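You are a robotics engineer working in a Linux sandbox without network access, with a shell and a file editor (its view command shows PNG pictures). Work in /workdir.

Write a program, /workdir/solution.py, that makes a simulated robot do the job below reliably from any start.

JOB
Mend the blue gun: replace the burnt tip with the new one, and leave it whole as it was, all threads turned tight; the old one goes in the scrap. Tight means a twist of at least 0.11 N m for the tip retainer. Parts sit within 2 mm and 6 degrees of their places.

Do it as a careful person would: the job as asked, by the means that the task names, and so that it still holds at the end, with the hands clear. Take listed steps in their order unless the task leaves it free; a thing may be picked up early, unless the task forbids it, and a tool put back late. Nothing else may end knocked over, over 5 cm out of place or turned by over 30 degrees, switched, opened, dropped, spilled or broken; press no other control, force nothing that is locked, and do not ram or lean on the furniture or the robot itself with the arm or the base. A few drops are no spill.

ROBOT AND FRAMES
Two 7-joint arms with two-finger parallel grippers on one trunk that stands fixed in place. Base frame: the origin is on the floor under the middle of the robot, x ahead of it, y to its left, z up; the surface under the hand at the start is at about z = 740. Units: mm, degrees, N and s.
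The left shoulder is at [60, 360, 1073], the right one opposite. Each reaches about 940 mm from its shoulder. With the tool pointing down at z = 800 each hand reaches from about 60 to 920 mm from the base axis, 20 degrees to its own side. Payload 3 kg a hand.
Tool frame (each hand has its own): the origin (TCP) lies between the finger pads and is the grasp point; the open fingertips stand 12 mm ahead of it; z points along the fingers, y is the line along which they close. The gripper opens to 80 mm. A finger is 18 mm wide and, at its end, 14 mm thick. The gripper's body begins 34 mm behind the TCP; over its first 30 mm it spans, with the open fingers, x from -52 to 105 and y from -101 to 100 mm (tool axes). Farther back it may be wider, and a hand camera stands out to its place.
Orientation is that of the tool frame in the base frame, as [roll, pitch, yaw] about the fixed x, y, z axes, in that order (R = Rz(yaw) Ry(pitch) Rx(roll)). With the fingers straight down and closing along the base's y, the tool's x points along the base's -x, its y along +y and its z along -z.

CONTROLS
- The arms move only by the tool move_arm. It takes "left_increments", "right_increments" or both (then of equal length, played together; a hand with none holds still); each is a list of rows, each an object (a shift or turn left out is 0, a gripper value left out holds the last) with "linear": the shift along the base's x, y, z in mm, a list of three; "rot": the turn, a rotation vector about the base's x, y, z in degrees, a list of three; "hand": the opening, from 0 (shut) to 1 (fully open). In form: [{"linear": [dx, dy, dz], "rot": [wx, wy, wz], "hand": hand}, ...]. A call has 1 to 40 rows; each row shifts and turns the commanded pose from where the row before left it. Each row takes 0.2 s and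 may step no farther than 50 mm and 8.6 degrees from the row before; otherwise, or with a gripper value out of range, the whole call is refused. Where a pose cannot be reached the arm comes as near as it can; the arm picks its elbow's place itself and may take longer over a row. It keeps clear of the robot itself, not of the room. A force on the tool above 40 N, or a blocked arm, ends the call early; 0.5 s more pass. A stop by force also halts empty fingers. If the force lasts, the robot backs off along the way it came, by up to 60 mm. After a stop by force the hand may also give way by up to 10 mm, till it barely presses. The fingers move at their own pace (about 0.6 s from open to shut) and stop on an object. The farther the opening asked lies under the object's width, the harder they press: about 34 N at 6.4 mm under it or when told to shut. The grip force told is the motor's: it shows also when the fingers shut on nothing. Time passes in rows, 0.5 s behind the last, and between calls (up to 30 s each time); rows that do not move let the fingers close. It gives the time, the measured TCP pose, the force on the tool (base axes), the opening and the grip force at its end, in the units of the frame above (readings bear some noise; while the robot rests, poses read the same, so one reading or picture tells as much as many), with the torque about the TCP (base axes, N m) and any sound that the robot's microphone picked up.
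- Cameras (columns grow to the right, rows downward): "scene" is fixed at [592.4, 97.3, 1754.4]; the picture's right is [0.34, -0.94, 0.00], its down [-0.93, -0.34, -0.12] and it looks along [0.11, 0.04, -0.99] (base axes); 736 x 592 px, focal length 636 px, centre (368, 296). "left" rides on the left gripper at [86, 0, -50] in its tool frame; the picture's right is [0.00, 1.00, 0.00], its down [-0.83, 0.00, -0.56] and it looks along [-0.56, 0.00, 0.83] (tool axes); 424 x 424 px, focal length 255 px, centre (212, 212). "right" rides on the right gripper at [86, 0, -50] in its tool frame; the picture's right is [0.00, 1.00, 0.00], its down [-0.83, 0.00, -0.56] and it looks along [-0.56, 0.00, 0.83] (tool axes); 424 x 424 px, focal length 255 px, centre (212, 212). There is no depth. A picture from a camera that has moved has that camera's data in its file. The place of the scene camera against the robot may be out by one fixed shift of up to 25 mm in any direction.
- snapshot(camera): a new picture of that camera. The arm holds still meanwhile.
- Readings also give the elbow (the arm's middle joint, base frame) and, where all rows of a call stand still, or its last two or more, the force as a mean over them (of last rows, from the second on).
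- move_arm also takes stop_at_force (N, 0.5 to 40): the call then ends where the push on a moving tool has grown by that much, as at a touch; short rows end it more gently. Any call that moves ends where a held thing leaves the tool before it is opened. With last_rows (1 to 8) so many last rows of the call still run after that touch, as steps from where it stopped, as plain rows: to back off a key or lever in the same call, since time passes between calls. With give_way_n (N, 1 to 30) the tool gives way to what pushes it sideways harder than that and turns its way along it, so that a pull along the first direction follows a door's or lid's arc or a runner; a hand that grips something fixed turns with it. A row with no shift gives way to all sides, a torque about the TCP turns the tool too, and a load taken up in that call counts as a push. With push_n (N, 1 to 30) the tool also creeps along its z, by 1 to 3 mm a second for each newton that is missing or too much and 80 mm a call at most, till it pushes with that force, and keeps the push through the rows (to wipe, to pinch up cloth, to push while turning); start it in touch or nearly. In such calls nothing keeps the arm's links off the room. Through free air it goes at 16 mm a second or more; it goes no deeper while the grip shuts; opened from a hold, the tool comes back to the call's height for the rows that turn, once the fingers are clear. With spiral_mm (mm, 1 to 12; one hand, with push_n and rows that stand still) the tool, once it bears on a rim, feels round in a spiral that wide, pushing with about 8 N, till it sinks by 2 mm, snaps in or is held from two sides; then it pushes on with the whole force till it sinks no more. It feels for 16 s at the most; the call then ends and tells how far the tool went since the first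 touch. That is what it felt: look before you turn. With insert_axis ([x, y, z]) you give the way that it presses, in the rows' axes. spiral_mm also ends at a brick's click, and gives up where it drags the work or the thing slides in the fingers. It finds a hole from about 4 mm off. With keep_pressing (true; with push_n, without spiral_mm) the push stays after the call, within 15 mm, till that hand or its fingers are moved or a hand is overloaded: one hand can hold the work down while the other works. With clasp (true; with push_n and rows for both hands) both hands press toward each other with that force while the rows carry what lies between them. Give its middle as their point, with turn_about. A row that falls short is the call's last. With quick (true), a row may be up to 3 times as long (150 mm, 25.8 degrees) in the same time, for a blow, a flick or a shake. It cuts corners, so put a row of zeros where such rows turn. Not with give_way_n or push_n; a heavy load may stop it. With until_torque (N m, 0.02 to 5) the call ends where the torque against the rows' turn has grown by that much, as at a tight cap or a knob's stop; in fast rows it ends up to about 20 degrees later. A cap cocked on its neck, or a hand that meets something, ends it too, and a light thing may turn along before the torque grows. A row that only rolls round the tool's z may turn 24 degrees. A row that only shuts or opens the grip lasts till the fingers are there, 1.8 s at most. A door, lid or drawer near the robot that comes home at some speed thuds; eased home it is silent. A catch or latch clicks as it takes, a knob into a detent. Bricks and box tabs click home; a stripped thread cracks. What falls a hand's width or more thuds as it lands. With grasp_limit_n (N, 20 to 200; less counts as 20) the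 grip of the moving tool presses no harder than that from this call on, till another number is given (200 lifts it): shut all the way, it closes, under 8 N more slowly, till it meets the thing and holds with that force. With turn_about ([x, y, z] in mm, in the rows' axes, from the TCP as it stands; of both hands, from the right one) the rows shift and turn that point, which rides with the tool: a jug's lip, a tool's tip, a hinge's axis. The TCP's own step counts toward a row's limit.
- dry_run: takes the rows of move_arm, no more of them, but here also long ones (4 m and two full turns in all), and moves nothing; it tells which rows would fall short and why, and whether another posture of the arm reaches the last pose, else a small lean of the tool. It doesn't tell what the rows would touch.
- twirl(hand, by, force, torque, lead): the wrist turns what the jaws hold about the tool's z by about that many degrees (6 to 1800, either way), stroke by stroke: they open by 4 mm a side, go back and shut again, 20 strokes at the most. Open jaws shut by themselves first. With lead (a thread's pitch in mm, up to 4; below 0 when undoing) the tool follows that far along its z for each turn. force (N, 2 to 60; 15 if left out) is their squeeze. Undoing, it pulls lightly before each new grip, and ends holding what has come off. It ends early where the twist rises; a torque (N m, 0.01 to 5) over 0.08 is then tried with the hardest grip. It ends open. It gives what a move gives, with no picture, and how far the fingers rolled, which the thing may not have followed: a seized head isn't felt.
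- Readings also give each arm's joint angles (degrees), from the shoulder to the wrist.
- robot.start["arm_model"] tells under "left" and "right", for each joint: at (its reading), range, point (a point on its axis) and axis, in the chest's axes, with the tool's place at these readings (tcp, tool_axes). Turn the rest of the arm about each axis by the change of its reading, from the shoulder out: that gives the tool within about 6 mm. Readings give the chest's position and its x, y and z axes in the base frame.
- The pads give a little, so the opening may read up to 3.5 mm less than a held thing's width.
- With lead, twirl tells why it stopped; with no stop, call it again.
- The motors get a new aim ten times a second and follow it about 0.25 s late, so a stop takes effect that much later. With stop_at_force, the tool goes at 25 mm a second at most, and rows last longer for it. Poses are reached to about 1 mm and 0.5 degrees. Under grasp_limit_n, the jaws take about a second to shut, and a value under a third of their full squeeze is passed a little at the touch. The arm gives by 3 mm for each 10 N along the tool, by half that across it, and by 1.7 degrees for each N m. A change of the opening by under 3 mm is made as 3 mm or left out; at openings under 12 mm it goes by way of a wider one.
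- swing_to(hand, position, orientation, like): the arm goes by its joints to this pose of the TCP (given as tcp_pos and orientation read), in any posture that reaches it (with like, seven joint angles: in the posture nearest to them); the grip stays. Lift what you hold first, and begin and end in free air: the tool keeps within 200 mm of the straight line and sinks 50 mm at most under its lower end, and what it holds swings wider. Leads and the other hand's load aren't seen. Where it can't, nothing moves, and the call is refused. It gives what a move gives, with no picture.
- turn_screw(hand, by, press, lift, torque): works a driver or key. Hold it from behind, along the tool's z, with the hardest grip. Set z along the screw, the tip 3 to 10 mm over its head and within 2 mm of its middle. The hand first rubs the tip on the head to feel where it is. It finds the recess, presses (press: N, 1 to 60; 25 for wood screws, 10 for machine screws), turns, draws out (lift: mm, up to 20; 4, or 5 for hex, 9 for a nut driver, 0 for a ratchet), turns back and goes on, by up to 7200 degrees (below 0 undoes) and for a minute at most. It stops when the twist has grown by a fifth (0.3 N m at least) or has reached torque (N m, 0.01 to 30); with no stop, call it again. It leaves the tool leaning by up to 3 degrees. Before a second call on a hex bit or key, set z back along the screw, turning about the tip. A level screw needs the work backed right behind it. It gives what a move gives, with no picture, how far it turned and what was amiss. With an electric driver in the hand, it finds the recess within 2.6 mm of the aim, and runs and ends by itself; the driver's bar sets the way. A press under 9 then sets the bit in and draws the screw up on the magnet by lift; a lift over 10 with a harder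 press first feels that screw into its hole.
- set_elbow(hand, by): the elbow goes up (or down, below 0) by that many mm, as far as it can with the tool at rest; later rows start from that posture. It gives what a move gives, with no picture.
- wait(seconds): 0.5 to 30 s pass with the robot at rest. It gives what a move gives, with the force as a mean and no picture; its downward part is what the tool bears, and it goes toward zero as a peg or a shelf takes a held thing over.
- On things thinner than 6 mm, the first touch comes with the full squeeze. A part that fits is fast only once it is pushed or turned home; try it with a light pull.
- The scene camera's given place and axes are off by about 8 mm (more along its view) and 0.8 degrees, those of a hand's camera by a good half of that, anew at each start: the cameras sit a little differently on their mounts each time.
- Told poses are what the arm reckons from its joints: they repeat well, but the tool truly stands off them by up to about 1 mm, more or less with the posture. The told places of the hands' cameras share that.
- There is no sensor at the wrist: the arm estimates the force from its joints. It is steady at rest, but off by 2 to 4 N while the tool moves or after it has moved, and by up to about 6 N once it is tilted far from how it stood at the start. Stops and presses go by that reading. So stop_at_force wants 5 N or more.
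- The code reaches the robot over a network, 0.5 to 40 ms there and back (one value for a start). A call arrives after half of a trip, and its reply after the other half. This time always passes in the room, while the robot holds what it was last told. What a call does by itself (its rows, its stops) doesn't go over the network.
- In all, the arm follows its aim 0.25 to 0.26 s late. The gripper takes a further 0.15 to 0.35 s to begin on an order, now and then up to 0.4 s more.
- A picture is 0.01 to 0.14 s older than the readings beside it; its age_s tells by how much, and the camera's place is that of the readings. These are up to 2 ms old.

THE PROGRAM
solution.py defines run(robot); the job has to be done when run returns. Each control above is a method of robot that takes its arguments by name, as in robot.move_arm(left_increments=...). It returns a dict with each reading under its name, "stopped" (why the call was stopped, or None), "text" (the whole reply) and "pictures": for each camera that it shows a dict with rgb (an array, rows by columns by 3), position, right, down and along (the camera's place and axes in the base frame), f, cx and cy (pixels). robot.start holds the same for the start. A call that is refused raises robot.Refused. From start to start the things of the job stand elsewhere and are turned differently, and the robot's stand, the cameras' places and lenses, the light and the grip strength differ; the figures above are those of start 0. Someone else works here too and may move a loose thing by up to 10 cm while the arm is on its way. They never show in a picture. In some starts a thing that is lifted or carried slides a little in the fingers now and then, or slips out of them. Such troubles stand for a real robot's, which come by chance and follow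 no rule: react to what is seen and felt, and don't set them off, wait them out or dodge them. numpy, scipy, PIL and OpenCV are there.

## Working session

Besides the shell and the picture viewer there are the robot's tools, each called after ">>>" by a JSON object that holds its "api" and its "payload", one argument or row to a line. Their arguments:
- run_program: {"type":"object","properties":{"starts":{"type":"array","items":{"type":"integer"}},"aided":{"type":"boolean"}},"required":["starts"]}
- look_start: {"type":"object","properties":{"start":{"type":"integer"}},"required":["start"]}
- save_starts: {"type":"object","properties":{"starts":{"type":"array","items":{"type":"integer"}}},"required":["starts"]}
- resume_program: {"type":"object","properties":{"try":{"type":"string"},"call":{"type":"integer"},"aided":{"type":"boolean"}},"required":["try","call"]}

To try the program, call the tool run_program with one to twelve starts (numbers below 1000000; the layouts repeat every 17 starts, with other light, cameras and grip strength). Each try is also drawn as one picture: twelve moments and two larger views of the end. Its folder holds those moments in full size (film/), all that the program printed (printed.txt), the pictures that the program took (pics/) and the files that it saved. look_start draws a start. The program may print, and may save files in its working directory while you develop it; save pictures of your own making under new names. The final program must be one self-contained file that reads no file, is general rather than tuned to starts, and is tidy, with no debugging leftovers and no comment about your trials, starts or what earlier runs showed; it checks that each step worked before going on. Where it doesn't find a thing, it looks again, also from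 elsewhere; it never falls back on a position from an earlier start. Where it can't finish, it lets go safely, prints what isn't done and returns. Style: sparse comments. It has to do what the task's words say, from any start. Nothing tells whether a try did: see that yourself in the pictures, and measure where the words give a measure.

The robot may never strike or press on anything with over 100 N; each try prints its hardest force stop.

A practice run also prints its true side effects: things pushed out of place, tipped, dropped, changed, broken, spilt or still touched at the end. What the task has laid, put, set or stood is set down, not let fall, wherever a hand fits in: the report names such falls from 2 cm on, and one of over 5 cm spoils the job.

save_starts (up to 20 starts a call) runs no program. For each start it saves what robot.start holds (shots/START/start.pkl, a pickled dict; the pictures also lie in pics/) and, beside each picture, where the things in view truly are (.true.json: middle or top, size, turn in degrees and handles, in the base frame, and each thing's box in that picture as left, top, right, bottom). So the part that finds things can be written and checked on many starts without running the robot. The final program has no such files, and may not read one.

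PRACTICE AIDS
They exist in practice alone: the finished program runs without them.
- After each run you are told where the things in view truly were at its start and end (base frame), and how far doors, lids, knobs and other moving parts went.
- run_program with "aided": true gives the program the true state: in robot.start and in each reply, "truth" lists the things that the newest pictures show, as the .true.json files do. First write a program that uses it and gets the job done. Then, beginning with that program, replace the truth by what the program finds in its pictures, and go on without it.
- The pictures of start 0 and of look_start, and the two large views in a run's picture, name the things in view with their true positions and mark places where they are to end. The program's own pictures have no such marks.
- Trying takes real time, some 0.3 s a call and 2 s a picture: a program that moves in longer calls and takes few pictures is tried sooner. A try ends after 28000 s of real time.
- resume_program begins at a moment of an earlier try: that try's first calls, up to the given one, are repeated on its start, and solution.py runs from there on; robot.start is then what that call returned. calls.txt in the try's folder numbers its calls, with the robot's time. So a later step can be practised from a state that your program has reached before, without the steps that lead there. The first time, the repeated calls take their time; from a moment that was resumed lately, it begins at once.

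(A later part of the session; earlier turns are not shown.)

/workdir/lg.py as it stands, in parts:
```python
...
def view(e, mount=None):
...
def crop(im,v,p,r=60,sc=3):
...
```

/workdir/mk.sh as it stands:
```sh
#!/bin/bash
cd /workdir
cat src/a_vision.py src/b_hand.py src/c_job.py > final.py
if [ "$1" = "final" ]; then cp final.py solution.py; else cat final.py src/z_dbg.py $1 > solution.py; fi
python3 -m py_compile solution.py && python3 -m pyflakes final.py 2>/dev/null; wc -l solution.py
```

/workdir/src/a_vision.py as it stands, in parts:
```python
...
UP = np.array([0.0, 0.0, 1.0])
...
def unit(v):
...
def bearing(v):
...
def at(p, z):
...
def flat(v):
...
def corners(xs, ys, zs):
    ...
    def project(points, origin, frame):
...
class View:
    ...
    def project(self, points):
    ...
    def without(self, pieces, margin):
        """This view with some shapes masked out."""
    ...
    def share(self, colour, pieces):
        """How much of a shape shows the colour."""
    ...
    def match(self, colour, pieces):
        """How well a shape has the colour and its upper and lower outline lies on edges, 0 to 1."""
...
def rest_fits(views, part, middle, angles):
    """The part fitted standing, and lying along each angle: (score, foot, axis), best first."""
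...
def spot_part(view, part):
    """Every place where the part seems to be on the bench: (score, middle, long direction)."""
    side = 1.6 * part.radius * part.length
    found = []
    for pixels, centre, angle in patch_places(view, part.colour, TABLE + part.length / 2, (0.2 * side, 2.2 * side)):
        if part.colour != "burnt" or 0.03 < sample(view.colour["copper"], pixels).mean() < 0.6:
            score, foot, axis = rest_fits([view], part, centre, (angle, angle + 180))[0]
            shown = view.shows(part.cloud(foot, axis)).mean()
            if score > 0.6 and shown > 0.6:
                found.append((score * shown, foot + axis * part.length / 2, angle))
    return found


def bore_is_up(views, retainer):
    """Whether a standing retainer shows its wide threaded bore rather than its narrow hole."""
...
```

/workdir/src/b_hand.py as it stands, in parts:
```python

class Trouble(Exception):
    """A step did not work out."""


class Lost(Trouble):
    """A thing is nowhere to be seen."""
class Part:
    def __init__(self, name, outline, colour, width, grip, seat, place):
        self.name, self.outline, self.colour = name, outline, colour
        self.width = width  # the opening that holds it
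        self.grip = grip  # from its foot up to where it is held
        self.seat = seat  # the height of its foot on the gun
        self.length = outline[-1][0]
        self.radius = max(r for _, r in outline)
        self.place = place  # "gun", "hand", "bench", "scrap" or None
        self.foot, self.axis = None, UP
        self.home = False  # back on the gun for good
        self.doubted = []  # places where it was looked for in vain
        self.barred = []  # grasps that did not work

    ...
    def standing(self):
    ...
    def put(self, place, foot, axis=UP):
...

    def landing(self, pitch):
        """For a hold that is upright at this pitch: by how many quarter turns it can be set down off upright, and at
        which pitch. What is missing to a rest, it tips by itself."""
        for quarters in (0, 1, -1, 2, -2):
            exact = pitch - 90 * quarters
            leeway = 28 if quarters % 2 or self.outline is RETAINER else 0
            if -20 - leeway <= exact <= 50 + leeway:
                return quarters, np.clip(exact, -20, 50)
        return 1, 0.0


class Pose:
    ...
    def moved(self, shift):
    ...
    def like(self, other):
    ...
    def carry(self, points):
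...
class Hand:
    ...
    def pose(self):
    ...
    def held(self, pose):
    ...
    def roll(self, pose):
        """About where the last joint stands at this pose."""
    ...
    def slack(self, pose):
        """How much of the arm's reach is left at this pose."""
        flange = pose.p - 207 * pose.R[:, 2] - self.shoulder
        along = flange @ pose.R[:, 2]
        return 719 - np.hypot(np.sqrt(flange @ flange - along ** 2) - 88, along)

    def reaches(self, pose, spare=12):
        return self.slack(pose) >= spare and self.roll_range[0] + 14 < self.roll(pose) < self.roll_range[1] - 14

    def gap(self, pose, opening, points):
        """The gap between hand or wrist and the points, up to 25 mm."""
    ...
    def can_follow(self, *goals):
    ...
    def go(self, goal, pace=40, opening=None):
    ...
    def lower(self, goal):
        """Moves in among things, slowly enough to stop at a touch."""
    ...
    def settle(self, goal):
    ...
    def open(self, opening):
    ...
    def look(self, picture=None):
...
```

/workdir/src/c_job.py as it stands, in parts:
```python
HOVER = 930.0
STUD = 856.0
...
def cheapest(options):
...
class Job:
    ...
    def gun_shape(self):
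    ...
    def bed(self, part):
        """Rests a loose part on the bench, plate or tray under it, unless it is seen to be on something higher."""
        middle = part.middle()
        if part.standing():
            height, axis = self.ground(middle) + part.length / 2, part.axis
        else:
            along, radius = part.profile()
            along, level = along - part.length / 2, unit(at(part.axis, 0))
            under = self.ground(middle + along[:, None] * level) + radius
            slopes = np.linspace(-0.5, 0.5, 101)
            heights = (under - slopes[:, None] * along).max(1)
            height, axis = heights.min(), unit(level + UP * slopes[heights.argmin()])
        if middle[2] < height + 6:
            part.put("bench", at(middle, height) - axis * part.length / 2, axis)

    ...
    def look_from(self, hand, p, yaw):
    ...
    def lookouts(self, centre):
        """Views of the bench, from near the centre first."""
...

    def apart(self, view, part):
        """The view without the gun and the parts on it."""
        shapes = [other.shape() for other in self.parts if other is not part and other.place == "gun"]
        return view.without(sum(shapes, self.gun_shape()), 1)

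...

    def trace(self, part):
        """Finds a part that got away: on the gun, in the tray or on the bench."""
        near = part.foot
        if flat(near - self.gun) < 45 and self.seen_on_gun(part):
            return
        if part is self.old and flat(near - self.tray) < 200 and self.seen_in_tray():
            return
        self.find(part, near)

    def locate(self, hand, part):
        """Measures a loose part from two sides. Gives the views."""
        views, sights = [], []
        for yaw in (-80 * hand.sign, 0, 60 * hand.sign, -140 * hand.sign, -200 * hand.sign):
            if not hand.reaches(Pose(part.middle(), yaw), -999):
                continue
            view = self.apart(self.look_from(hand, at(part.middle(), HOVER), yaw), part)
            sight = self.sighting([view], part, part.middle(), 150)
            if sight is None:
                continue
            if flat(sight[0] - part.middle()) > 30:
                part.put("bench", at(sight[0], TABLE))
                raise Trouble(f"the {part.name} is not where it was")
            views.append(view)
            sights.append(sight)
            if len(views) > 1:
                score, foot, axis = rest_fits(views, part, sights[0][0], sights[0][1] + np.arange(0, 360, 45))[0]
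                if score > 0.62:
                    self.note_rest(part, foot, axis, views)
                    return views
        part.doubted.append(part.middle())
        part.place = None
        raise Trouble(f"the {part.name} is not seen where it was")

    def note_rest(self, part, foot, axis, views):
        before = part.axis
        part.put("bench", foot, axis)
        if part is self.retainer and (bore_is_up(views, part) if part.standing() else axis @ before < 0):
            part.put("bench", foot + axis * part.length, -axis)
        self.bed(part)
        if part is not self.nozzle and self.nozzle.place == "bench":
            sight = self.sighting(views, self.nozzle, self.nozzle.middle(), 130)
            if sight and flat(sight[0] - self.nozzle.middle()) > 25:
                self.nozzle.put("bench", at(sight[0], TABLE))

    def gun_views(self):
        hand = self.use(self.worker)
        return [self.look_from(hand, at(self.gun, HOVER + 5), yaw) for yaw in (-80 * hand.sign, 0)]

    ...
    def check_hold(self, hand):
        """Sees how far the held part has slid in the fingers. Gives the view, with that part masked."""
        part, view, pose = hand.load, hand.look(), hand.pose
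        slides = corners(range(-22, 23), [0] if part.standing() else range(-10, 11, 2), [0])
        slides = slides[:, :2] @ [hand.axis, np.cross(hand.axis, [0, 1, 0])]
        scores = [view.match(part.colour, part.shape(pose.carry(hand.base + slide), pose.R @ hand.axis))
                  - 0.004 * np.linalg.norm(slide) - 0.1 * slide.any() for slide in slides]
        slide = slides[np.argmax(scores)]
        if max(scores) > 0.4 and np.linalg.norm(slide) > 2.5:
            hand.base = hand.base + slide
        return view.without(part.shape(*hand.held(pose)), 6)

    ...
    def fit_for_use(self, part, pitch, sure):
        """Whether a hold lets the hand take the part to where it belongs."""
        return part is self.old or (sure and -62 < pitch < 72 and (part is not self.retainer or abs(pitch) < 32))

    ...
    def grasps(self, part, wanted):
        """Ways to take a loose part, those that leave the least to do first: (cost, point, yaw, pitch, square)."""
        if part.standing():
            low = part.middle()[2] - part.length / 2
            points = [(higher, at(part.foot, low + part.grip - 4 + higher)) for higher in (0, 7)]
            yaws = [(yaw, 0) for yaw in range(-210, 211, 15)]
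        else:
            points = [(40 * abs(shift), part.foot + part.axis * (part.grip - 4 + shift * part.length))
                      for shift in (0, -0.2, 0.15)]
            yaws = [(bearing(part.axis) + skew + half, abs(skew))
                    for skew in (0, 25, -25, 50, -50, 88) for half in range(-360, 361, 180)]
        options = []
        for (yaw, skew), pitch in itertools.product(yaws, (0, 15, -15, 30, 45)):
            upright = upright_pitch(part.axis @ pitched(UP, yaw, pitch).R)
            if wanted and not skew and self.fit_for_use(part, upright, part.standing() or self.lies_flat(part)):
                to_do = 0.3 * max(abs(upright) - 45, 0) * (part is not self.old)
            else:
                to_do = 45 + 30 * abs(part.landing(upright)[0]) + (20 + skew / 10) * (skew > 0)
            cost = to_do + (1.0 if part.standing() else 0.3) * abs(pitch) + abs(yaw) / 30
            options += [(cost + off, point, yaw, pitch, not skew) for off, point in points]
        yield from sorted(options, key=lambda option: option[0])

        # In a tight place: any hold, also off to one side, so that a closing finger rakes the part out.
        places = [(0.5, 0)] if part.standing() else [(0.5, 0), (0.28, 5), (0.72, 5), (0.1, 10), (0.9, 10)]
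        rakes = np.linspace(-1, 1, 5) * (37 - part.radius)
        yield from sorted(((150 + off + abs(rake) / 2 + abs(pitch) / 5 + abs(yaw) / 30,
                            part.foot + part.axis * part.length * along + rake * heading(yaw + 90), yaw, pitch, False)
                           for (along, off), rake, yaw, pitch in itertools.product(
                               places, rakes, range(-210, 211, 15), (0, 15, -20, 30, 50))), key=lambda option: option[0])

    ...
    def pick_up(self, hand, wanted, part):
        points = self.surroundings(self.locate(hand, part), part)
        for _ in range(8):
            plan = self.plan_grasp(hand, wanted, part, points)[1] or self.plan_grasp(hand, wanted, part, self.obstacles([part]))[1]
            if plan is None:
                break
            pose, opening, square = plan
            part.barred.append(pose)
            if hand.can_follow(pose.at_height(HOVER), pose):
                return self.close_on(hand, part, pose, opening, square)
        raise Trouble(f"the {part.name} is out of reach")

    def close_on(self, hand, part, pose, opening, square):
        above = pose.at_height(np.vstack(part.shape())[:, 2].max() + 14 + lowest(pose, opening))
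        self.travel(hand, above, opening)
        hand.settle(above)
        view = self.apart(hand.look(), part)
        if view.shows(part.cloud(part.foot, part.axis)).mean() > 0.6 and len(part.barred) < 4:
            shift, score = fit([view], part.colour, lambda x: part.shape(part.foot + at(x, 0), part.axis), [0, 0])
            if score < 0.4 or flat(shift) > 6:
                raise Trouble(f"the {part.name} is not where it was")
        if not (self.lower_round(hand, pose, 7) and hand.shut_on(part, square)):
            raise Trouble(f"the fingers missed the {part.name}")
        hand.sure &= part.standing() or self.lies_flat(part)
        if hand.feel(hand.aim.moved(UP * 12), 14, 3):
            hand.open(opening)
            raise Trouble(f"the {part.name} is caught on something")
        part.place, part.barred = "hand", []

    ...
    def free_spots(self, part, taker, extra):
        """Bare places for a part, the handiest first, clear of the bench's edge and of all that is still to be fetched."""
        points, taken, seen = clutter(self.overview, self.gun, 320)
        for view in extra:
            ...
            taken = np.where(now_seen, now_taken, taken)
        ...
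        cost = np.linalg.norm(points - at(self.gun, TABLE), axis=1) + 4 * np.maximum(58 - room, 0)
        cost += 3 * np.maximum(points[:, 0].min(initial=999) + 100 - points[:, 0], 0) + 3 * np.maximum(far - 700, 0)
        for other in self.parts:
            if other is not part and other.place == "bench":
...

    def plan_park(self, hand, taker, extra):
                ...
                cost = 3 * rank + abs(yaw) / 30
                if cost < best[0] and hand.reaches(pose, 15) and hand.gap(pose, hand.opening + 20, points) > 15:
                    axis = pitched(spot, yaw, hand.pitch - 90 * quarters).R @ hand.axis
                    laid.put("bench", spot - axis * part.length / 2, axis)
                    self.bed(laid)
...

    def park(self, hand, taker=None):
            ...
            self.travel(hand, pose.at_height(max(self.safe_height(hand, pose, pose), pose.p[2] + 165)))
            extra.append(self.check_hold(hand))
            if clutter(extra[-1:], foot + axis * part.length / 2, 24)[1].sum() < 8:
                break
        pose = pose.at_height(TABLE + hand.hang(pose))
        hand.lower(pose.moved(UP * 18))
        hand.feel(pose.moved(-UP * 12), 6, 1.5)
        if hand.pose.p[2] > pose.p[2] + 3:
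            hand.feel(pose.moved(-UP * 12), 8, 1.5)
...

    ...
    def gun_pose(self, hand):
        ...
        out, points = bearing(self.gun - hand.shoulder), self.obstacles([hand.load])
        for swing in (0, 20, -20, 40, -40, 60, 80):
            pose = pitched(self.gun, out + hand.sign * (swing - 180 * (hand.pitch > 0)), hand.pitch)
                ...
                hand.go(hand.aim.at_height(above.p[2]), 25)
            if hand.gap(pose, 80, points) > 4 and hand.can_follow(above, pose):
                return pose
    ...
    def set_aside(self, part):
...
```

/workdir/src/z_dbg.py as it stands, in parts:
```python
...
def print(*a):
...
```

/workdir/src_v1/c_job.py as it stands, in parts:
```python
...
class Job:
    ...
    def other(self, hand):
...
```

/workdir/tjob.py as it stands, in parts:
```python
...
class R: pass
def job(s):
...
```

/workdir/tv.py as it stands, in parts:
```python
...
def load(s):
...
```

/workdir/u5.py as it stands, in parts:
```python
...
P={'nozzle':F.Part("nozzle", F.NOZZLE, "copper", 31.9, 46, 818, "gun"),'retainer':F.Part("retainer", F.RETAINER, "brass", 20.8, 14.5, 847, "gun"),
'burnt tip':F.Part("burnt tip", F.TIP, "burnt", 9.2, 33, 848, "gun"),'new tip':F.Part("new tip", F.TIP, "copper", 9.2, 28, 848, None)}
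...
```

```bash
cd /workdir; python3 - <<'E'
import pickle,numpy as np
np.set_printoptions(precision=2,suppress=True,linewidth=200)
s=pickle.load(open('shots/0/start.pkl','rb'))
for side in ('left','right'):
  for k,v in s['arm_model'][side].items(): print(side,k,np.array(v).tolist())
E
grep -n "joint 6" runs/017_start4/full.txt | head -3 | cut -c1-600; head -c 1500 runs/017_start4/calls.txt; cat tjob.py; cat tmc.py
```

```text
left at [0.48, -5.58, -0.33, 117.48, -0.03, 68.14, 0.14]
left range [[-164.0, 164.0], [-99.0, 99.0], [-164.0, 164.0], [6.0, 174.0], [-164.0, 164.0], [-33.0, 179.0], [-209.0, 119.0]]
left point [[60.0, 360.0, 0.0], [60.0, 360.0, 0.0], [29.3, 360.3, 314.5], [111.4, 360.0, 322.5], [498.4, 359.0, 255.9], [498.4, 359.0, 255.9], [586.4, 358.7, 148.8]]
left axis [[0.0, 0.0, -1.0], [0.0084, 1.0, 0.0], [0.0973, -0.0008, -0.9953], [0.0026, 1.0, -0.0006], [-0.9279, 0.0026, 0.3729], [0.0028, 1.0, -0.0001], [0.0005, 0.0001, 1.0]]
left slides [False, False, False, False, False, False, False]
left tcp [586.3, 358.7, 48.8]
left tool_axes [[-1.0, 0.0004, 0.0005], [0.0004, 1.0, -0.0001], [-0.0005, -0.0001, -1.0]]
right at [15.87, -7.35, 5.8, 126.69, 0.83, 60.63, 21.21]
right range [[-164.0, 164.0], [-99.0, 99.0], [-164.0, 164.0], [6.0, 174.0], [-164.0, 164.0], [-33.0, 179.0], [-209.0, 119.0]]
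right point [[60.0, -360.0, 0.0], [60.0, -360.0, 0.0], [21.1, -371.1, 313.4], [97.1, -340.8, 323.9], [446.4, -204.0, 207.4], [446.4, -204.0, 207.4], [528.4, -172.2, 100.4]]
right axis [[0.0, 0.0, 1.0], [-0.2734, 0.9619, 0.0], [-0.1231, -0.035, 0.9918], [-0.3685, 0.9296, -0.0129], [0.8124, 0.3152, -0.4906], [-0.3618, 0.9322, -0.0002], [-0.0001, -0.0003, -1.0]]
right slides [False, False, False, False, False, False, False]
right tcp [528.4, -172.2, 0.4]
right tool_axes [[-1.0, 0.0, 0.0001], [0.0, 1.0, -0.0003], [-0.0001, -0.0003, -1.0]]
188:#149 346s L seat_tip/park n31 stop_a=12 p[644.8 341.7 794.4] y-180 l[ -0.  -39.6] f[1. 0. 1.] w8.6 J-175 left hand out of reach, approached as far as the arm can: row 28 (row 28: joint 6 at its end (1 is at the shoulder); short by 5.0 
189:#150 349s L seat_tip/park n33 stop_a=6 p[647.1 341.1 779.9] y-180 l[  0.2 -38.5] f[1. 1. 1.] w8.6 J-172 left hand out of reach, approached as far as the arm can: row 15 (row 15: joint 6 at its end (1 is at the shoulder); short by 3.0 
205:#164 377s L pick_up/close_on n33 stop_a=12 p[644.7 336.6 873.8] y-185 l[ -4.2 -44.7] f[1. 1. 1.] w25.6 J-183 left hand out of reach, approached as far as the arm can: row 15 (row 15: joint 6 at its end (1 is at the shoulder); short by 4.0 
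1 1.8 s move_arm
2 2.5 s move_arm
3 2.5 s snapshot
4 4.0 s move_arm
5 4.7 s move_arm
6 4.7 s snapshot
7 8.6 s move_arm
8 11.3 s move_arm
9 12.1 s move_arm
10 12.1 s snapshot
11 15.3 s move_arm
12 16.0 s move_arm
13 16.0 s snapshot
14 17.8 s move_arm
15 18.7 s move_arm
16 21.2 s move_arm
17 23.1 s move_arm
18 25.8 s move_arm
19 29.1 s move_arm
20 30.4 s move_arm
21 31.5 s move_arm
22 31.6 s snapshot
23 38.4 s move_arm
24 42.0 s move_arm
25 43.3 s move_arm
26 44.6 s move_arm
27 46.0 s move_arm
28 47.1 s move_arm
29 48.0 s move_arm
30 50.7 s move_arm
31 52.4 s move_arm
32 114.8 s twirl
33 145.7 s twirl
34 148.4 s move_arm
35 149.7 s move_arm
36 150.8 s move_arm
37 153.9 s move_arm
38 153.9 s snapshot
39 160.7 s move_arm
40 164.2 s move_arm
41 165.6 s move_arm
42 166.9 s move_arm
43 168.6 s move_arm
44 169.9 s move_arm
45 170.8 s move_arm
46 172.7 s move_arm
47 174.4 s move_arm
48 177.2 s move_arm
49 178.2 s move_arm
50 179.4 s move_arm
51 180.3 s move_arm
52 180.3 s snapshot
53 181.8 s move_arm
54 182.5 s move_arm
55 182.5 s snapshot
56 185.5 s move_arm
57 186.2 s move_arm
58 186.2 s snapshot
59 189.1 s move_arm
60 189.8 s move_arm
61 189.8 s snapshot
62 190.3 s dry_run
63 192.0 s move_arm
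64 197.2 s move_arm
65 197.9 s move_arm
66 197.9 s snapshot
67 200.1 s move_arm
68 201.8 s move_arm
69 203.1 s move_arm
70 205.0 s move_arm
71 206.1 s move_arm
72 207.8 s move_arm
73 207.8 s snapshot
74 209.3 s move_arm
75 210.0 s move_arm
76 210.0 s snapshot
77 213.1 s move_arm
78 213.8 s movimport pickle,json,time,sys,glob,numpy as np, final as F
np.set_printoptions(precision=1,suppress=True,linewidth=200)
class R: pass
def job(s):
    r=R(); r.start=pickle.load(open(f'shots/{s}/start.pkl','rb')); j=F.Job(r); T={}
    for f in glob.glob(f'shots/{s}/pics/*.true.json')+glob.glob(f'shots/{s}/*.true.json'):
        d=json.load(open(f)); d=d if isinstance(d,list) else d.get('things',d)
        for t in d: T[t['name']]=t
    g=T['gas nozzle']['centre']; j.gun=F.at(g,818); j.handle=90; t=T['scrap']; j.tray=np.array([*t['top'][:2],t['yaw']])
    j.new.put('bench',F.at(T['new tip']['centre'],740))
    for p in j.parts[:3]: p.foot=F.at(j.gun,p.seat)
    j.worker=max(j.hands,key=j.merit); j.T=T
    return j
if __name__=='__main__':
  for s in range(17):
    t0=time.time(); j=job(s); out=f"L{s} {j.worker.side[0]} {time.time()-t0:.1f}s"
    for p in j.parts[:3]: p.place='hand'
    for h in j.hands:
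        c,p=j.plan_scrap(h); out+=f" | {h.side[0]} scrap {c:.0f}"+(f" lean {F.flat(p.lean):.0f} z {p.p[2]:.0f}" if p else '')
        c,p=j.plan_grasp(h,j.worker,j.new,j.obstacles([j.new])); out+=f" tip {c:.0f}"+(f" yaw {p[0].yaw:.0f} l {F.flat(p[0].lean):.0f} z{p[0].p[2]:.0f} w{p[1]:.0f}" if p else '')
    print(out,f"{time.time()-t0:.1f}")
from tjob import *
import collections
rng=np.random.default_rng(1); stat=collections.Counter(); bad=[]; tm=[]
for s in (0,2,5,8,12,14):
    j=job(s)
    for name in ('nozzle','new','retainer'):
        part=getattr(j,name)
        for p in j.parts: p.place='hand'
        if name!='new': j.new.put('gun',F.at(j.gun,848))
        pts=j.obstacles([part]); n=0
        while n<25:
            mid=F.at(j.gun,740)+np.r_[rng.normal(0,70,2),0]+[-30,0,0]; ax=F.heading(rng.uniform(0,360))
            if name=='retainer' and rng.random()<.4: ax=F.UP*rng.choice([-1,1])
            part.put('bench',mid-ax*part.length/2,ax); j.bed(part)
            cl=part.cloud(part.foot,part.axis); o=pts[pts[:,2]>749]
            if np.linalg.norm(cl[::3,None]-o[np.linalg.norm(o-mid,axis=1)<70][None],axis=2).min(initial=99)<4 or j.in_tray(mid,-8): continue
            loc=(mid-j.gun)@F.turn(F.UP*90)
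            if -12<loc[0]<280 and abs(loc[1])<14: continue
            n+=1; t0=time.time()
            c,p=F.cheapest([j.plan_grasp(h,j.worker,part,pts) for h in j.hands]); tm.append(time.time()-t0)
            k='none' if p is None else 'direct' if c<44 else 'relay<80' if c<80 else 'relay<150' if c<150 else 'rake'
            stat[name,k]+=1
            if p is None: bad.append((s,name,loc[:2].round(),round(F.bearing(ax)-90)))
for k in sorted(stat): print(k,stat[k])
print(np.mean(tm),max(tm))
for b in bad: print(b)
```

```bash
cd /workdir; grep -n "PIC" runs/017_start5/full.txt | tail -22 | cut -c1-80 | tr '\n' ';'; echo; grep -n "PIC" runs/017_start6/full.txt | tail -18 | cut -c1-80| tr '\n' ';'; cat > u10.py <<'E'
from lg import *
from u5 import P
import sys
run=sys.argv[1]; idx=eval(sys.argv[2]); part=P[sys.argv[3]]; pos=np.array(eval(sys.argv[4]),float)
L=load(run); ims=[]
for i in idx:
    e=L[i]; v=view(e)
    print(i,e['name'],[(round(s,2),m.round()) for s,m,a in F.spot_part(v,part)])
    ims.append(crop(cv2.resize(e['rgb'],None,fx=2,fy=2),v,pos,80,2))
    c=cv2.cvtColor(cv2.resize((v.colour[part.colour]*255).astype(np.uint8),None,fx=2,fy=2),cv2.COLOR_GRAY2RGB)
    ims.append(crop(c,v,pos,80,2))
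cv2.imwrite('m.png',np.vstack([np.hstack(ims[k::2]) for k in (0,1)])[...,::-1])
E
python3 u10.py 017_start5 '[19,20,21,22,23,24]' 'new tip' '[721,-269,746]'
```

```text
84:   PIC 15 pick_up/locate;87:   PIC 16 pick_up/locate;94:   PIC 17 pick_up/close_on;102:   PIC 18 seat_tip/set_on | new tip (721, -269, 746) tilt 94 yaw -75 | gas n;107:   PIC 19 seen_on_gun/gun_views;110:   PIC 20 seen_on_gun/gun_views;114:   PIC 21 find/lookouts;117:   PIC 22 find/lookouts;122:   PIC 23 pick_up/locate;125:   PIC 24 pick_up/locate;128:   PIC 25 pick_up/locate;131:   PIC 26 pick_up/locate;134:   PIC 27 pick_up/locate;138:   PIC 28 find/lookouts;141:   PIC 29 find/lookouts;144:   PIC 30 find/lookouts;147:   PIC 31 find/lookouts;150:   PIC 32 find/lookouts;153:   PIC 33 find/lookouts;156:   PIC 34 find/lookouts;159:   PIC 35 find/lookouts;163:   PIC 36 find/lookouts;
66:   PIC 10 set_aside/park | gas nozzle (710, -102, 778) tilt 0 yaw -60;71:   PIC 11 find/lookouts;74:   PIC 12 find/lookouts | tip retainer (537, -281, 749) tilt 0 yaw 98;84:   PIC 13 discard/scrap | burnt tip (733, -99, 746) tilt 94 yaw -156;89:   PIC 14 seen_on_gun/gun_views;92:   PIC 15 seen_on_gun/gun_views;96:   PIC 16 trace/seen_in_tray;99:   PIC 17 trace/seen_in_tray;102:   PIC 18 trace/seen_in_tray;106:   PIC 19 find/lookouts;109:   PIC 20 find/lookouts;112:   PIC 21 find/lookouts;115:   PIC 22 find/lookouts;118:   PIC 23 find/lookouts;122:   PIC 24 find/lookouts;125:   PIC 25 find/lookouts;129:   PIC 26 find/lookouts;132:   PIC 27 find/lookouts;19 seen_on_gun/gun_views []
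20 seen_on_gun/gun_views []
21 find/lookouts []
22 find/lookouts [(np.float64(0.64), array([693., 285., 745.]))]
23 pick_up/locate []
24 pick_up/locate []
```

View /workdir/m.png

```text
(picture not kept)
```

```bash
cd /workdir; grep -c "def bend" src/b_hand.py; python3 - <<'E'
def sub(s,a,b,n=1):
    assert s.count(a)>=1,a
    return s.replace(a,b)
a=open('src/a_vision.py').read()
a=sub(a,'''bench: (score, middle, long direction)."""''','''bench: (score, middle, axis)."""''')
a=sub(a,'found.append((score * shown, foot + axis * part.length / 2, angle))','found.append((score * shown, foot + axis * part.length / 2, axis))')
open('src/a_vision.py','w').write(a)

b=open('src/b_hand.py').read()
b=sub(b,'''    def landing(self, pitch):''','''    def lay(self, middle, axis):
        self.put("bench", middle - axis * self.length / 2, axis)

    def landing(self, pitch):''')
b=sub(b,'''        self.barred = []  # grasps that did not work''','''        self.barred = []  # poses in which taking it or setting it down did not work''')
b=sub(b,'''    def reaches(self, pose, spare=12):
        return self.slack(pose) >= spare and self.roll_range[0] + 14 < self.roll(pose) < self.roll_range[1] - 14
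''','''    def overbent(self, pose):
        """Whether the tool leans out past the forearm by more than the wrist allows."""
        z = pose.R[:, 2]
        flange = pose.p - 207 * z - self.shoulder
        out = unit(at(flange, 0))
        lean, aside = np.arctan2(z @ out, -z[2]), np.arcsin(z @ np.cross(UP, out))
        wrist = [flat(flange) - 88 * np.cos(lean), flange[2] - 88 * np.sin(lean)]
        drop = np.arccos(min((flat(wrist) ** 2 + FOREARM ** 2 - UPPER_ARM ** 2) / (2 * FOREARM * flat(wrist)), 1))
        bend = 78 + bearing(wrist) - np.degrees(drop + lean)
        return bend < -5 and np.hypot(bend, np.degrees(aside)) > 29

    def reaches(self, pose, spare=12):
        return (self.slack(pose) >= spare and self.roll_range[0] + 14 < self.roll(pose) < self.roll_range[1] - 14
                and not self.overbent(pose))
''')
b=sub(b,'return 719 - np.hypot(','return UPPER_ARM + FOREARM - np.hypot(')
b=sub(b,'''

class Trouble(Exception):''','''

UPPER_ARM, FOREARM = 326.4, 392.6


class Trouble(Exception):''')
open('src/b_hand.py','w').write(b)

c=open('src/c_job.py').read()
i=c.index('    def apart(self, view, part):'); j=c.index('    def trace(self, part):')
c=c[:i]+'''    def single_out(self, view, part):
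        """The view without the gun, the parts on it and the nozzle, whose place it also keeps up to date."""
        shapes = [other.shape() for other in self.parts if other is not part and other.place == "gun"]
        view = view.without(sum(shapes, self.gun_shape()), 1)
        if part is not self.nozzle and self.nozzle.place == "bench":
            for _, middle, axis in spot_part(view, self.nozzle):
                if flat(middle - self.nozzle.middle()) < 130:
                    self.nozzle.lay(middle, axis)
                    view = view.without(self.nozzle.shape(), 3)
        return view

    def sightings(self, view, part, near):
        """Where the part seems to be, other known things aside: (doubt, (middle, axis))."""
        others = [other.middle() for other in self.parts if other is not part and other.place == "bench"]
        others = view.project(others + [at(self.gun, STUD)])
        return [(flat(middle - near) / 1000 - score, (middle, axis)) for score, middle, axis in spot_part(view, part)
                if np.linalg.norm(others - view.project(middle), axis=1).min() > 9]

    def find(self, part, near, views=()):
        """Looks about for a part. What was there from the first, or has let it down before, counts less."""
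        best = (0.1, None)
        for view in itertools.chain(views, self.lookouts(near)):
            for doubt, (middle, axis) in self.sightings(self.single_out(view, part), part, near):
                shape = part.shape(middle - axis * part.length / 2, axis)
                was_there = not views and any(first.share(part.colour, shape) > 0.4 for first in self.overview)
                doubt += 0.4 * (was_there + sum(flat(middle - place) < 30 for place in part.doubted))
                best = cheapest([best, (doubt, (middle, axis))])
            if best[0] < -0.55:
                break
        if best[1] is None:
            raise Lost(f"the {part.name} was not found")
        part.lay(*best[1])

'''+c[j:]
i=c.index('            view = self.apart(self.look_from(hand, at(part.middle(), HOVER), yaw), part)'); j=c.index('    def gun_views')
c=c[:i]+'''            view = self.single_out(self.look_from(hand, at(part.middle(), HOVER), yaw), part)
            sight = cheapest(self.sightings(view, part, part.middle()))[1]
            if sight is None or flat(sight[0] - part.middle()) > 150:
                continue
            if flat(sight[0] - part.middle()) > 30:
                part.lay(*sight)
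                raise Trouble(f"the {part.name} is not where it was")
            views.append(view)
            if len(views) > 1:
                score, foot, axis = rest_fits(views, part, sight[0], bearing(sight[1]) + np.arange(0, 360, 45))[0]
                if score > 0.62:
                    self.note_rest(part, foot + axis * part.length / 2, axis, views)
                    return views
        part.doubted.append(part.middle())
        part.place = None
        raise Trouble(f"the {part.name} is not seen where it was")

    def note_rest(self, part, middle, axis, views):
        before = part.axis
        part.lay(middle, axis)
        if part is self.retainer and (bore_is_up(views, part) if part.standing() else axis @ before < 0):
            part.lay(middle, -axis)
        self.bed(part)

'''+c[j:]
c=sub(c,'        views, sights = [], []\n','        views = []\n')
c=sub(c,'view = self.apart(hand.look(), part)','view = self.single_out(hand.look(), part)')
c=sub(c,'''            part.put("bench", at(middle, height) - axis * part.length / 2, axis)''','''            part.lay(at(middle, height), axis)''')
c=sub(c,'''laid.put("bench", spot - axis * part.length / 2, axis)''','''laid.lay(spot, axis)''')
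# hold check
c=sub(c,'''        slides = corners(range(-22, 23), [0] if part.standing() else range(-10, 11, 2), [0])
        slides = slides[:, :2] @ [hand.axis, np.cross(hand.axis, [0, 1, 0])]
        scores = [view.match(part.colour, part.shape(pose.carry(hand.base + slide), pose.R @ hand.axis))
                  - 0.004 * np.linalg.norm(slide) - 0.1 * slide.any() for slide in slides]
        slide = slides[np.argmax(scores)]
        if max(scores) > 0.4 and np.linalg.norm(slide) > 2.5:
            hand.base = hand.base + slide
''','''        ways = np.array([hand.axis, np.cross(hand.axis, [0, 1, 0])])
        slides = itertools.product(np.arange(-22, 22.1, 0.5), [0] if part.standing() else (0, 4, -4, 6, -6, 8, -8))
        score, slide = max((view.match(part.colour, part.shape(pose.carry(hand.base + slide @ ways), pose.R @ hand.axis))
                            - 0.008 * abs(slide[0]) - 0.02 * abs(slide[1]), slide) for slide in slides)
        if score > 0.4 and flat(slide) > 2.5:
            hand.base = hand.base + slide @ ways
''')
c=sub(c,'(sure and -62 < pitch < 72 and (part is not self.retainer or abs(pitch) < 32))','(sure and abs(pitch) < (32 if part is self.retainer else 50))')
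c=sub(c,'''                to_do = 0.3 * max(abs(upright) - 45, 0) * (part is not self.old)
''','''                to_do = 0
''')
c=sub(c,'''        for swing in (0, 20, -20, 40, -40, 60, 80):''','''        for swing in (0, 20, -20):''')
c=sub(c,'''            if hand.gap(pose, 80, points) > 4 and hand.can_follow(above, pose):''','''            if hand.gap(pose, 80, points) > 4 and hand.can_follow(above, pose):''')
# move the nozzle out of the way
c=sub(c,'''                return self.close_on(hand, part, pose, opening, square)
        raise Trouble(f"the {part.name} is out of reach")''','''                return self.close_on(hand, part, pose, opening, square)
        part.barred = []
        if part is not self.nozzle and self.nozzle.place == "bench" and flat(self.nozzle.middle() - part.middle()) < 130:
            self.set_aside(self.nozzle)
        raise Trouble(f"the {part.name} could not be reached")''')
# parking
c=sub(c,'''        cost += 3 * np.maximum(points[:, 0].min(initial=999) + 100 - points[:, 0], 0) + 3 * np.maximum(far - 700, 0)
''','''        edge = points[:, 0] - points[:, 0].min(initial=999)
        cost += 2 * np.maximum(100 - edge, 0) + np.maximum(160 - edge, 0) + 3 * np.maximum(far - 710, 0)
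''')
c=sub(c,'''                if cost < best[0] and hand.reaches(pose, 15) and hand.gap(pose, hand.opening + 20, points) > 15:''',
'''                if (cost < best[0] and hand.reaches(pose, 15) and hand.gap(pose, hand.opening + 20, points) > 15
                        and not any(pose.like(bad) for bad in part.barred)):''')
c=sub(c,'''            extra.append(self.check_hold(hand))
''','''            part.barred.append(pose)
            extra.append(self.check_hold(hand))
''')
c=sub(c,'''        hand.lower(pose.moved(UP * 18))
''','''        hand.lower(pose.moved(UP * 18))
        hand.settle(pose.moved(UP * 18))
''')
c=sub(c,'''        part.put("bench", foot, axis)
        hand.go(hand.aim.moved(UP * 50), 15)''','''        part.put("bench", foot, axis)
        part.barred = []
        hand.go(hand.aim.moved(UP * 50), 15)''')
c=sub(c,'''        return view.without(part.shape(*hand.held(pose)), 6)''','''        return view.without(part.shape(*hand.held(pose)), 6 if hand.sure else 40)''')
open('src/c_job.py','w').write(c)
E
./mk.sh drop.py; grep -n "apart(" src/*.py; python3 tjob.py
```

```text
0
1537 solution.py
L0 l 0.6s | l scrap 73 lean 30 z 782 tip 0 yaw 0 l 0 z768 w25 | r scrap 20 lean 25 z 776 tip 45 yaw 0 l 0 z768 w25 1.3
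L1 l 0.7s | l scrap inf tip 0 yaw 0 l 0 z768 w25 | r scrap 21 lean 30 z 774 tip 45 yaw 0 l 0 z768 w25 1.5
L2 r 0.1s | l scrap inf tip 45 yaw 0 l 0 z768 w25 | r scrap 12 lean 20 z 776 tip 0 yaw 0 l 0 z768 w25 0.8
L3 r 0.7s | l scrap inf tip 45 yaw 0 l 0 z768 w25 | r scrap 6 lean 10 z 777 tip 0 yaw 0 l 0 z768 w25 1.3
L4 l 0.1s | l scrap 13 lean 10 z 777 tip 2 yaw 45 l 0 z768 w25 | r scrap 16 lean 20 z 776 tip 46 yaw 45 l 0 z768 w25 0.4
L5 r 0.0s | l scrap inf tip 61 yaw 0 l 15 z768 w25 | r scrap 2 lean 0 z 777 tip 16 yaw 0 l 15 z768 w25 0.9
L6 r 0.7s | l scrap inf tip 45 yaw 0 l 0 z768 w25 | r scrap 9 lean 15 z 777 tip 0 yaw 0 l 0 z768 w25 1.4
L7 l 0.6s | l scrap inf tip 0 yaw 0 l 0 z768 w25 | r scrap 11 lean 15 z 777 tip 45 yaw 0 l 0 z768 w25 1.3
L8 l 0.2s | l scrap 16 lean 20 z 776 tip 16 yaw -15 l 15 z768 w25 | r scrap inf tip 45 yaw 0 l 0 z768 w25 0.9
L9 r 0.7s | l scrap inf tip 46 yaw -15 l 0 z768 w25 | r scrap 14 lean 20 z 776 tip 0 yaw -15 l 0 z768 w25 1.4
L10 l 0.1s | l scrap 15 lean 20 z 776 tip inf | r scrap 29 lean 25 z 776 tip 45 yaw 0 l 0 z768 w25 0.6
L11 l 1.2s | l scrap 24 lean 25 z 776 tip 0 yaw 0 l 0 z768 w25 | r scrap 52 lean 25 z 776 tip 45 yaw 0 l 0 z768 w25 2.3
L12 r 0.1s | l scrap inf tip 45 yaw 0 l 0 z768 w25 | r scrap 15 lean 25 z 776 tip 0 yaw 0 l 0 z768 w25 0.8
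L13 l 0.2s | l scrap 15 lean 25 z 776 tip inf | r scrap 12 lean 20 z 776 tip 45 yaw 0 l 0 z768 w25 0.5
L14 r 0.6s | l scrap inf tip 45 yaw 0 l 0 z768 w25 | r scrap 3 lean 5 z 777 tip 0 yaw 0 l 0 z768 w25 1.2
L15 r 0.8s | l scrap 88 lean 35 z 781 tip inf | r scrap 27 lean 30 z 774 tip 0 yaw 0 l 0 z768 w25 1.6
L16 l 0.1s | l scrap 14 lean 20 z 776 tip 15 yaw 0 l 15 z768 w25 | r scrap 11 lean 15 z 777 tip 45 yaw 0 l 0 z768 w25 0.3
```

```bash
cd /workdir; python3 u6.py > /dev/null; cat > u11.py <<'E'
from lg import *
from u5 import P
import time,itertools,sys
S=pickle.load(open('holds.pkl','rb'))
for run,i,e,c in S:
    if 'base' not in e or (run=='016_start8' and i>18): continue
    v=view(e); part=P[e['load']]; axis=e['axis']; carry=lambda q:e['R']@q+e['p']
    ways=np.array([axis,np.cross(axis,[0,1,0])]); cross=abs(axis[0])>0.55
    if not cross and run<'017': continue
    out=''
    for off in ([0,0],[8,0],[0,6]) if cross else ([0,0],[8,0]):
        base=e['base']+np.array(off)@ways
        slides=itertools.product(np.arange(-22,22.1,0.5),[0] if not cross else (0,4,-4,6,-6,8,-8))
        score,slide=max((v.match(part.colour,part.shape(carry(base+s@ways),e['R']@axis))-0.008*abs(s[0])-0.02*abs(s[1]),s) for s in slides)
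        true=np.linalg.lstsq(ways.T,c-(base+axis*part.length/2),rcond=None)[0]
        out+=f' | true {true.round(1)} got {np.array(slide)} {score:.2f}'
    print(run,i,e['load'],axis.round(1),out)
E
python3 u11.py
```

```text
017_start3 6 nozzle [ 0.  0. -1.]  | true [0.9 0.4] got [0.5 0. ] 0.95 | true [-7.1  0.4] got [-7.5  0. ] 0.89
017_start3 36 burnt tip [ 0.6 -0.8 -0.1]  | true [-10.4  -5.3] got [0. 0.] 0.81 | true [-18.4  -5.3] got [-6.5  0. ] 0.75 | true [-10.4 -11.3] got [ 0. -4.] 0.73
017_start3 41 new tip [ 0.  0. -1.]  | true [-0.   0.5] got [2. 0.] 0.77 | true [-8.   0.5] got [-6.  0.] 0.74
017_start4 6 nozzle [ 0.  0. -1.]  | true [-0.9 -0.2] got [0. 0.] 0.93 | true [-8.9 -0.2] got [-8.  0.] 0.87
017_start4 7 retainer [ 0.  0. -1.]  | true [0.1 0.4] got [-1.  0.] 0.95 | true [-7.9  0.4] got [-9.  0.] 0.88
017_start4 28 new tip [-0.5  0.8 -0.4]  | true [ 0.6 -0.3] got [9.5 0. ] 0.74 | true [-7.4 -0.3] got [1.5 0. ] 0.80
017_start4 29 new tip [-0.5  0.8 -0.4]  | true [-9.9  1.4] got [-0.5  0. ] 0.73 | true [-17.9   1.4] got [-1.5  0. ] 0.69
017_start4 30 new tip [-0.5  0.8 -0.4]  | true [-9.1  2.1] got [2.5 0. ] 0.77 | true [-17.1   2.1] got [-0.5  0. ] 0.82
017_start4 31 new tip [-0.5  0.8 -0.4]  | true [-9.6  1.8] got [3.5 0. ] 0.69 | true [-17.6   1.8] got [1.5 0. ] 0.73
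017_start4 39 new tip [ 1.  -0.   0.1]  | true [0.1 0.1] got [-4.  4.] 0.84 | true [-7.9  0.1] got [-12.   4.] 0.78 | true [ 0.1 -5.9] got [-6.  0.] 0.88
017_start4 47 new tip [ 1.  -0.   0.1]  | true [ 1.  -0.2] got [-3.5  4. ] 0.84 | true [-7.  -0.2] got [-11.5   4. ] 0.78 | true [ 1.  -6.2] got [-6.  0.] 0.89
017_start4 55 new tip [ 1.  -0.   0.1]  | true [ 0.5 -0.3] got [-4.  4.] 0.83 | true [-7.5 -0.3] got [-12.   4.] 0.77 | true [ 0.5 -6.3] got [-6.  0.] 0.90
017_start4 63 new tip [1.  0.  0.1]  | true [-0.1  0.5] got [-4.  4.] 0.84 | true [-8.1  0.5] got [-12.   4.] 0.77 | true [-0.1 -5.5] got [-6.  0.] 0.88
017_start4 71 new tip [1.  0.  0.1]  | true [ 0.7 -0.7] got [-4.  4.] 0.84 | true [-7.3 -0.7] got [-12.   4.] 0.77 | true [ 0.7 -6.7] got [-6.  0.] 0.90
017_start4 79 new tip [ 1.  -0.   0.1]  | true [-0.4 -0.3] got [-4.  4.] 0.84 | true [-8.4 -0.3] got [-12.   4.] 0.77 | true [-0.4 -6.3] got [-6.  0.] 0.89
017_start4 87 new tip [1.  0.  0.1]  | true [1.  0.5] got [-3.  4.] 0.84 | true [-7.   0.5] got [-11.   4.] 0.77 | true [ 1.  -5.5] got [-5.5  0. ] 0.90
017_start5 13 burnt tip [ 0.  0. -1.]  | true [-0.6  1. ] got [-2.  0.] 0.78 | true [-8.6  1. ] got [-10.   0.] 0.71
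017_start6 9 nozzle [ 0.  0. -1.]  | true [1.6 2.3] got [0.5 0. ] 0.96 | true [-6.4  2.3] got [-7.5  0. ] 0.91
017_start7 6 nozzle [ 0.  0. -1.]  | true [ 0.2 -0.3] got [-0.5  0. ] 0.94 | true [-7.8 -0.3] got [-8.5  0. ] 0.88
017_start8 6 nozzle [ 0.  0. -1.]  | true [-0.3  1.1] got [0. 0.] 0.96 | true [-8.3  1.1] got [-8.  0.] 0.89
017_start8 7 retainer [ 0.  0. -1.]  | true [ 0.4 -0.6] got [0. 0.] 0.94 | true [-7.6 -0.6] got [-8.  0.] 0.87
017_start8 16 burnt tip [1.  0.  0.1]  | true [-1.7 -0.2] got [-5.5  4. ] 0.68 | true [-9.7 -0.2] got [-13.5   4. ] 0.62 | true [-1.7 -6.2] got [-3. -4.] 0.69
017_start8 36 new tip [-0.6 -0.8  0.1]  | true [2.4 1. ] got [15.5  0. ] 0.65 | true [-5.6  1. ] got [7.5 0. ] 0.71 | true [ 2.4 -5. ] got [-0.5 -4. ] 0.63
017_start8 45 new tip [-0.7  0.  -0.7]  | true [-0.8 -0.1] got [-0.5  0. ] 0.74 | true [-8.8 -0.1] got [-8.5  0. ] 0.68 | true [-0.8 -6.1] got [ 0.5 -8. ] 0.63
017_start8 51 retainer [ 0.  0. -1.]  | true [0.4 0.3] got [0. 0.] 0.95 | true [-7.6  0.3] got [-8.  0.] 0.88
017_start8 59 nozzle [ 0.  0. -1.]  | true [-0.2 -0.1] got [1. 0.] 0.93 | true [-8.2 -0.1] got [-7.  0.] 0.88
017_start9 8 retainer [ 0.  0. -1.]  | true [ 0.7 -0.2] got [1. 0.] 0.93 | true [-7.3 -0.2] got [-7.  0.] 0.89
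017_start9 9 burnt tip [ 0.  0. -1.]  | true [-0.9  0.5] got [-0.5  0. ] 0.65 | true [-8.9  0.5] got [-8.5  0. ] 0.58
017_start9 15 new tip [ 0.  0. -1.]  | true [0.7 1.1] got [0.5 0. ] 0.79 | true [-7.3  1.1] got [-7.5  0. ] 0.74
017_start9 21 retainer [ 0.  0. -1.]  | true [1.  0.7] got [0.5 0. ] 0.96 | true [-7.   0.7] got [-7.5  0. ] 0.91
017_start9 29 nozzle [-0.9  0.  -0.5]  | true [0.7 1.2] got [1. 0.] 0.88 | true [-7.3  1.2] got [-7.  0.] 0.83 | true [ 0.7 -4.8] got [0. 0.] 0.81
017_start9 30 nozzle [-0.9  0.  -0.5]  | true [0.2 1.5] got [1.5 0. ] 0.89 | true [-7.8  1.5] got [-6.5  0. ] 0.85 | true [ 0.2 -4.5] got [0.5 0. ] 0.82
017_start9 31 nozzle [-0.9  0.  -0.5]  | true [-1.6  3.1] got [0. 0.] 0.88 | true [-9.6  3.1] got [-8.  0.] 0.81 | true [-1.6 -2.9] got [-1.  0.] 0.83
017_start9 32 nozzle [-0.9  0.  -0.5]  | true [-1.8  3.5] got [0. 0.] 0.94 | true [-9.8  3.5] got [-8.  0.] 0.88 | true [-1.8 -2.5] got [-1.  0.] 0.89
017_start9 33 nozzle [-0.9  0.  -0.5]  | true [-1.3  3.8] got [0. 0.] 0.94 | true [-9.3  3.8] got [-8.  0.] 0.87 | true [-1.3 -2.2] got [-1.  0.] 0.89
```

```bash
cd /workdir; cat > u12.py <<'E'
from lg import *
from tjob import job
import sys,re
def setup(run):
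    s=int(run.split('start')[1])%17; j=job(s); L=load(run); j.overview=[view(L[2]),view(L[3])]
    return j,L
if __name__=='__main__':
  for run,idx,name,noz,near in (('017_start5',range(19,23),'new',(729.9,-308.8),(733,-171)),('017_start6',range(14,28),'old',(709.7,-101.3),(744,-27)),('017_start6',range(11,13),'retainer',(709.7,-101.3),(761,-243)),('017_start3',range(10,19),'retainer',(726,-186),(714,-33))):
    j,L=setup(run); j.nozzle.put('bench',F.at(noz,740)); j.retainer.place=None; j.old.place=None; part=getattr(j,name); part.place=None
    for i in idx:
        v=j.single_out(view(L[i]),part)
        print(run,i,name,[(round(d,2),m.round().tolist(),any(f.share(part.colour,part.shape(m-a*part.length/2,a))>0.4 for f in j.overview)) for d,(m,a) in j.sightings(v,part,F.at(near,740))],j.nozzle.middle().round(),j.nozzle.axis.round(1))
E
python3 u12.py 2>&1 | sed 's/np.float64//g'
```

```text
017_start5 19 new [((-0.66), [721.0, -268.0, 745.0], False)] [ 725. -310.  756.] [-0.7  0.7  0. ]
017_start5 20 new [((-0.64), [722.0, -269.0, 745.0], False)] [ 726. -310.  756.] [-0.7  0.7  0. ]
017_start5 21 new [((-0.48), [719.0, -270.0, 745.0], False)] [ 725. -309.  756.] [-0.7  0.7 -0. ]
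017_start5 22 new [((-0.18), [693.0, 285.0, 745.0], False)] [ 725. -309.  756.] [-0.7  0.7 -0. ]
017_start6 14 old [] [ 710. -101.  778.] [0. 0. 1.]
017_start6 15 old [] [ 710. -101.  778.] [0. 0. 1.]
017_start6 16 old [] [ 710. -101.  778.] [0. 0. 1.]
017_start6 17 old [((-0.48), [732.0, -99.0, 745.0], False)] [ 710. -102.  778.] [0. 0. 1.]
017_start6 18 old [] [ 710. -102.  778.] [0. 0. 1.]
017_start6 19 old [] [ 710. -101.  778.] [0. 0. 1.]
017_start6 20 old [] [ 712. -100.  778.] [0. 0. 1.]
017_start6 21 old [((-0.47), [731.0, -96.0, 745.0], False)] [ 710. -102.  778.] [0. 0. 1.]
017_start6 22 old [] [ 711. -101.  778.] [0. 0. 1.]
017_start6 23 old [((-0.37), [731.0, -96.0, 745.0], False)] [ 710. -101.  778.] [0. 0. 1.]
017_start6 24 old [] [ 710. -101.  778.] [0. 0. 1.]
017_start6 25 old [] [ 710. -101.  778.] [0. 0. 1.]
017_start6 26 old [] [ 709. -102.  778.] [0. 0. 1.]
017_start6 27 old [] [ 709. -102.  778.] [0. 0. 1.]
017_start6 11 retainer [] [ 709. -102.  778.] [0. 0. 1.]
017_start6 12 retainer [((-0.37), [832.0, -381.0, 751.0], True)] [ 710. -102.  778.] [0. 0. 1.]
017_start3 10 retainer [] [ 727. -186.  778.] [0. 0. 1.]
017_start3 11 retainer [] [ 727. -186.  778.] [0. 0. 1.]
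017_start3 12 retainer [] [ 726. -188.  778.] [0. 0. 1.]
017_start3 13 retainer [] [ 743. -194.  756.] [-0.9  0.4 -0. ]
017_start3 14 retainer [] [ 726. -186.  778.] [0. 0. 1.]
017_start3 15 retainer [] [ 726. -186.  778.] [0. 0. 1.]
017_start3 16 retainer [] [ 726. -186.  778.] [0. 0. 1.]
017_start3 17 retainer [] [ 728. -186.  778.] [0. 0. 1.]
017_start3 18 retainer [((-0.25), [745.0, -388.0, 751.0], True)] [ 729. -185.  778.] [0. 0. 1.]
```

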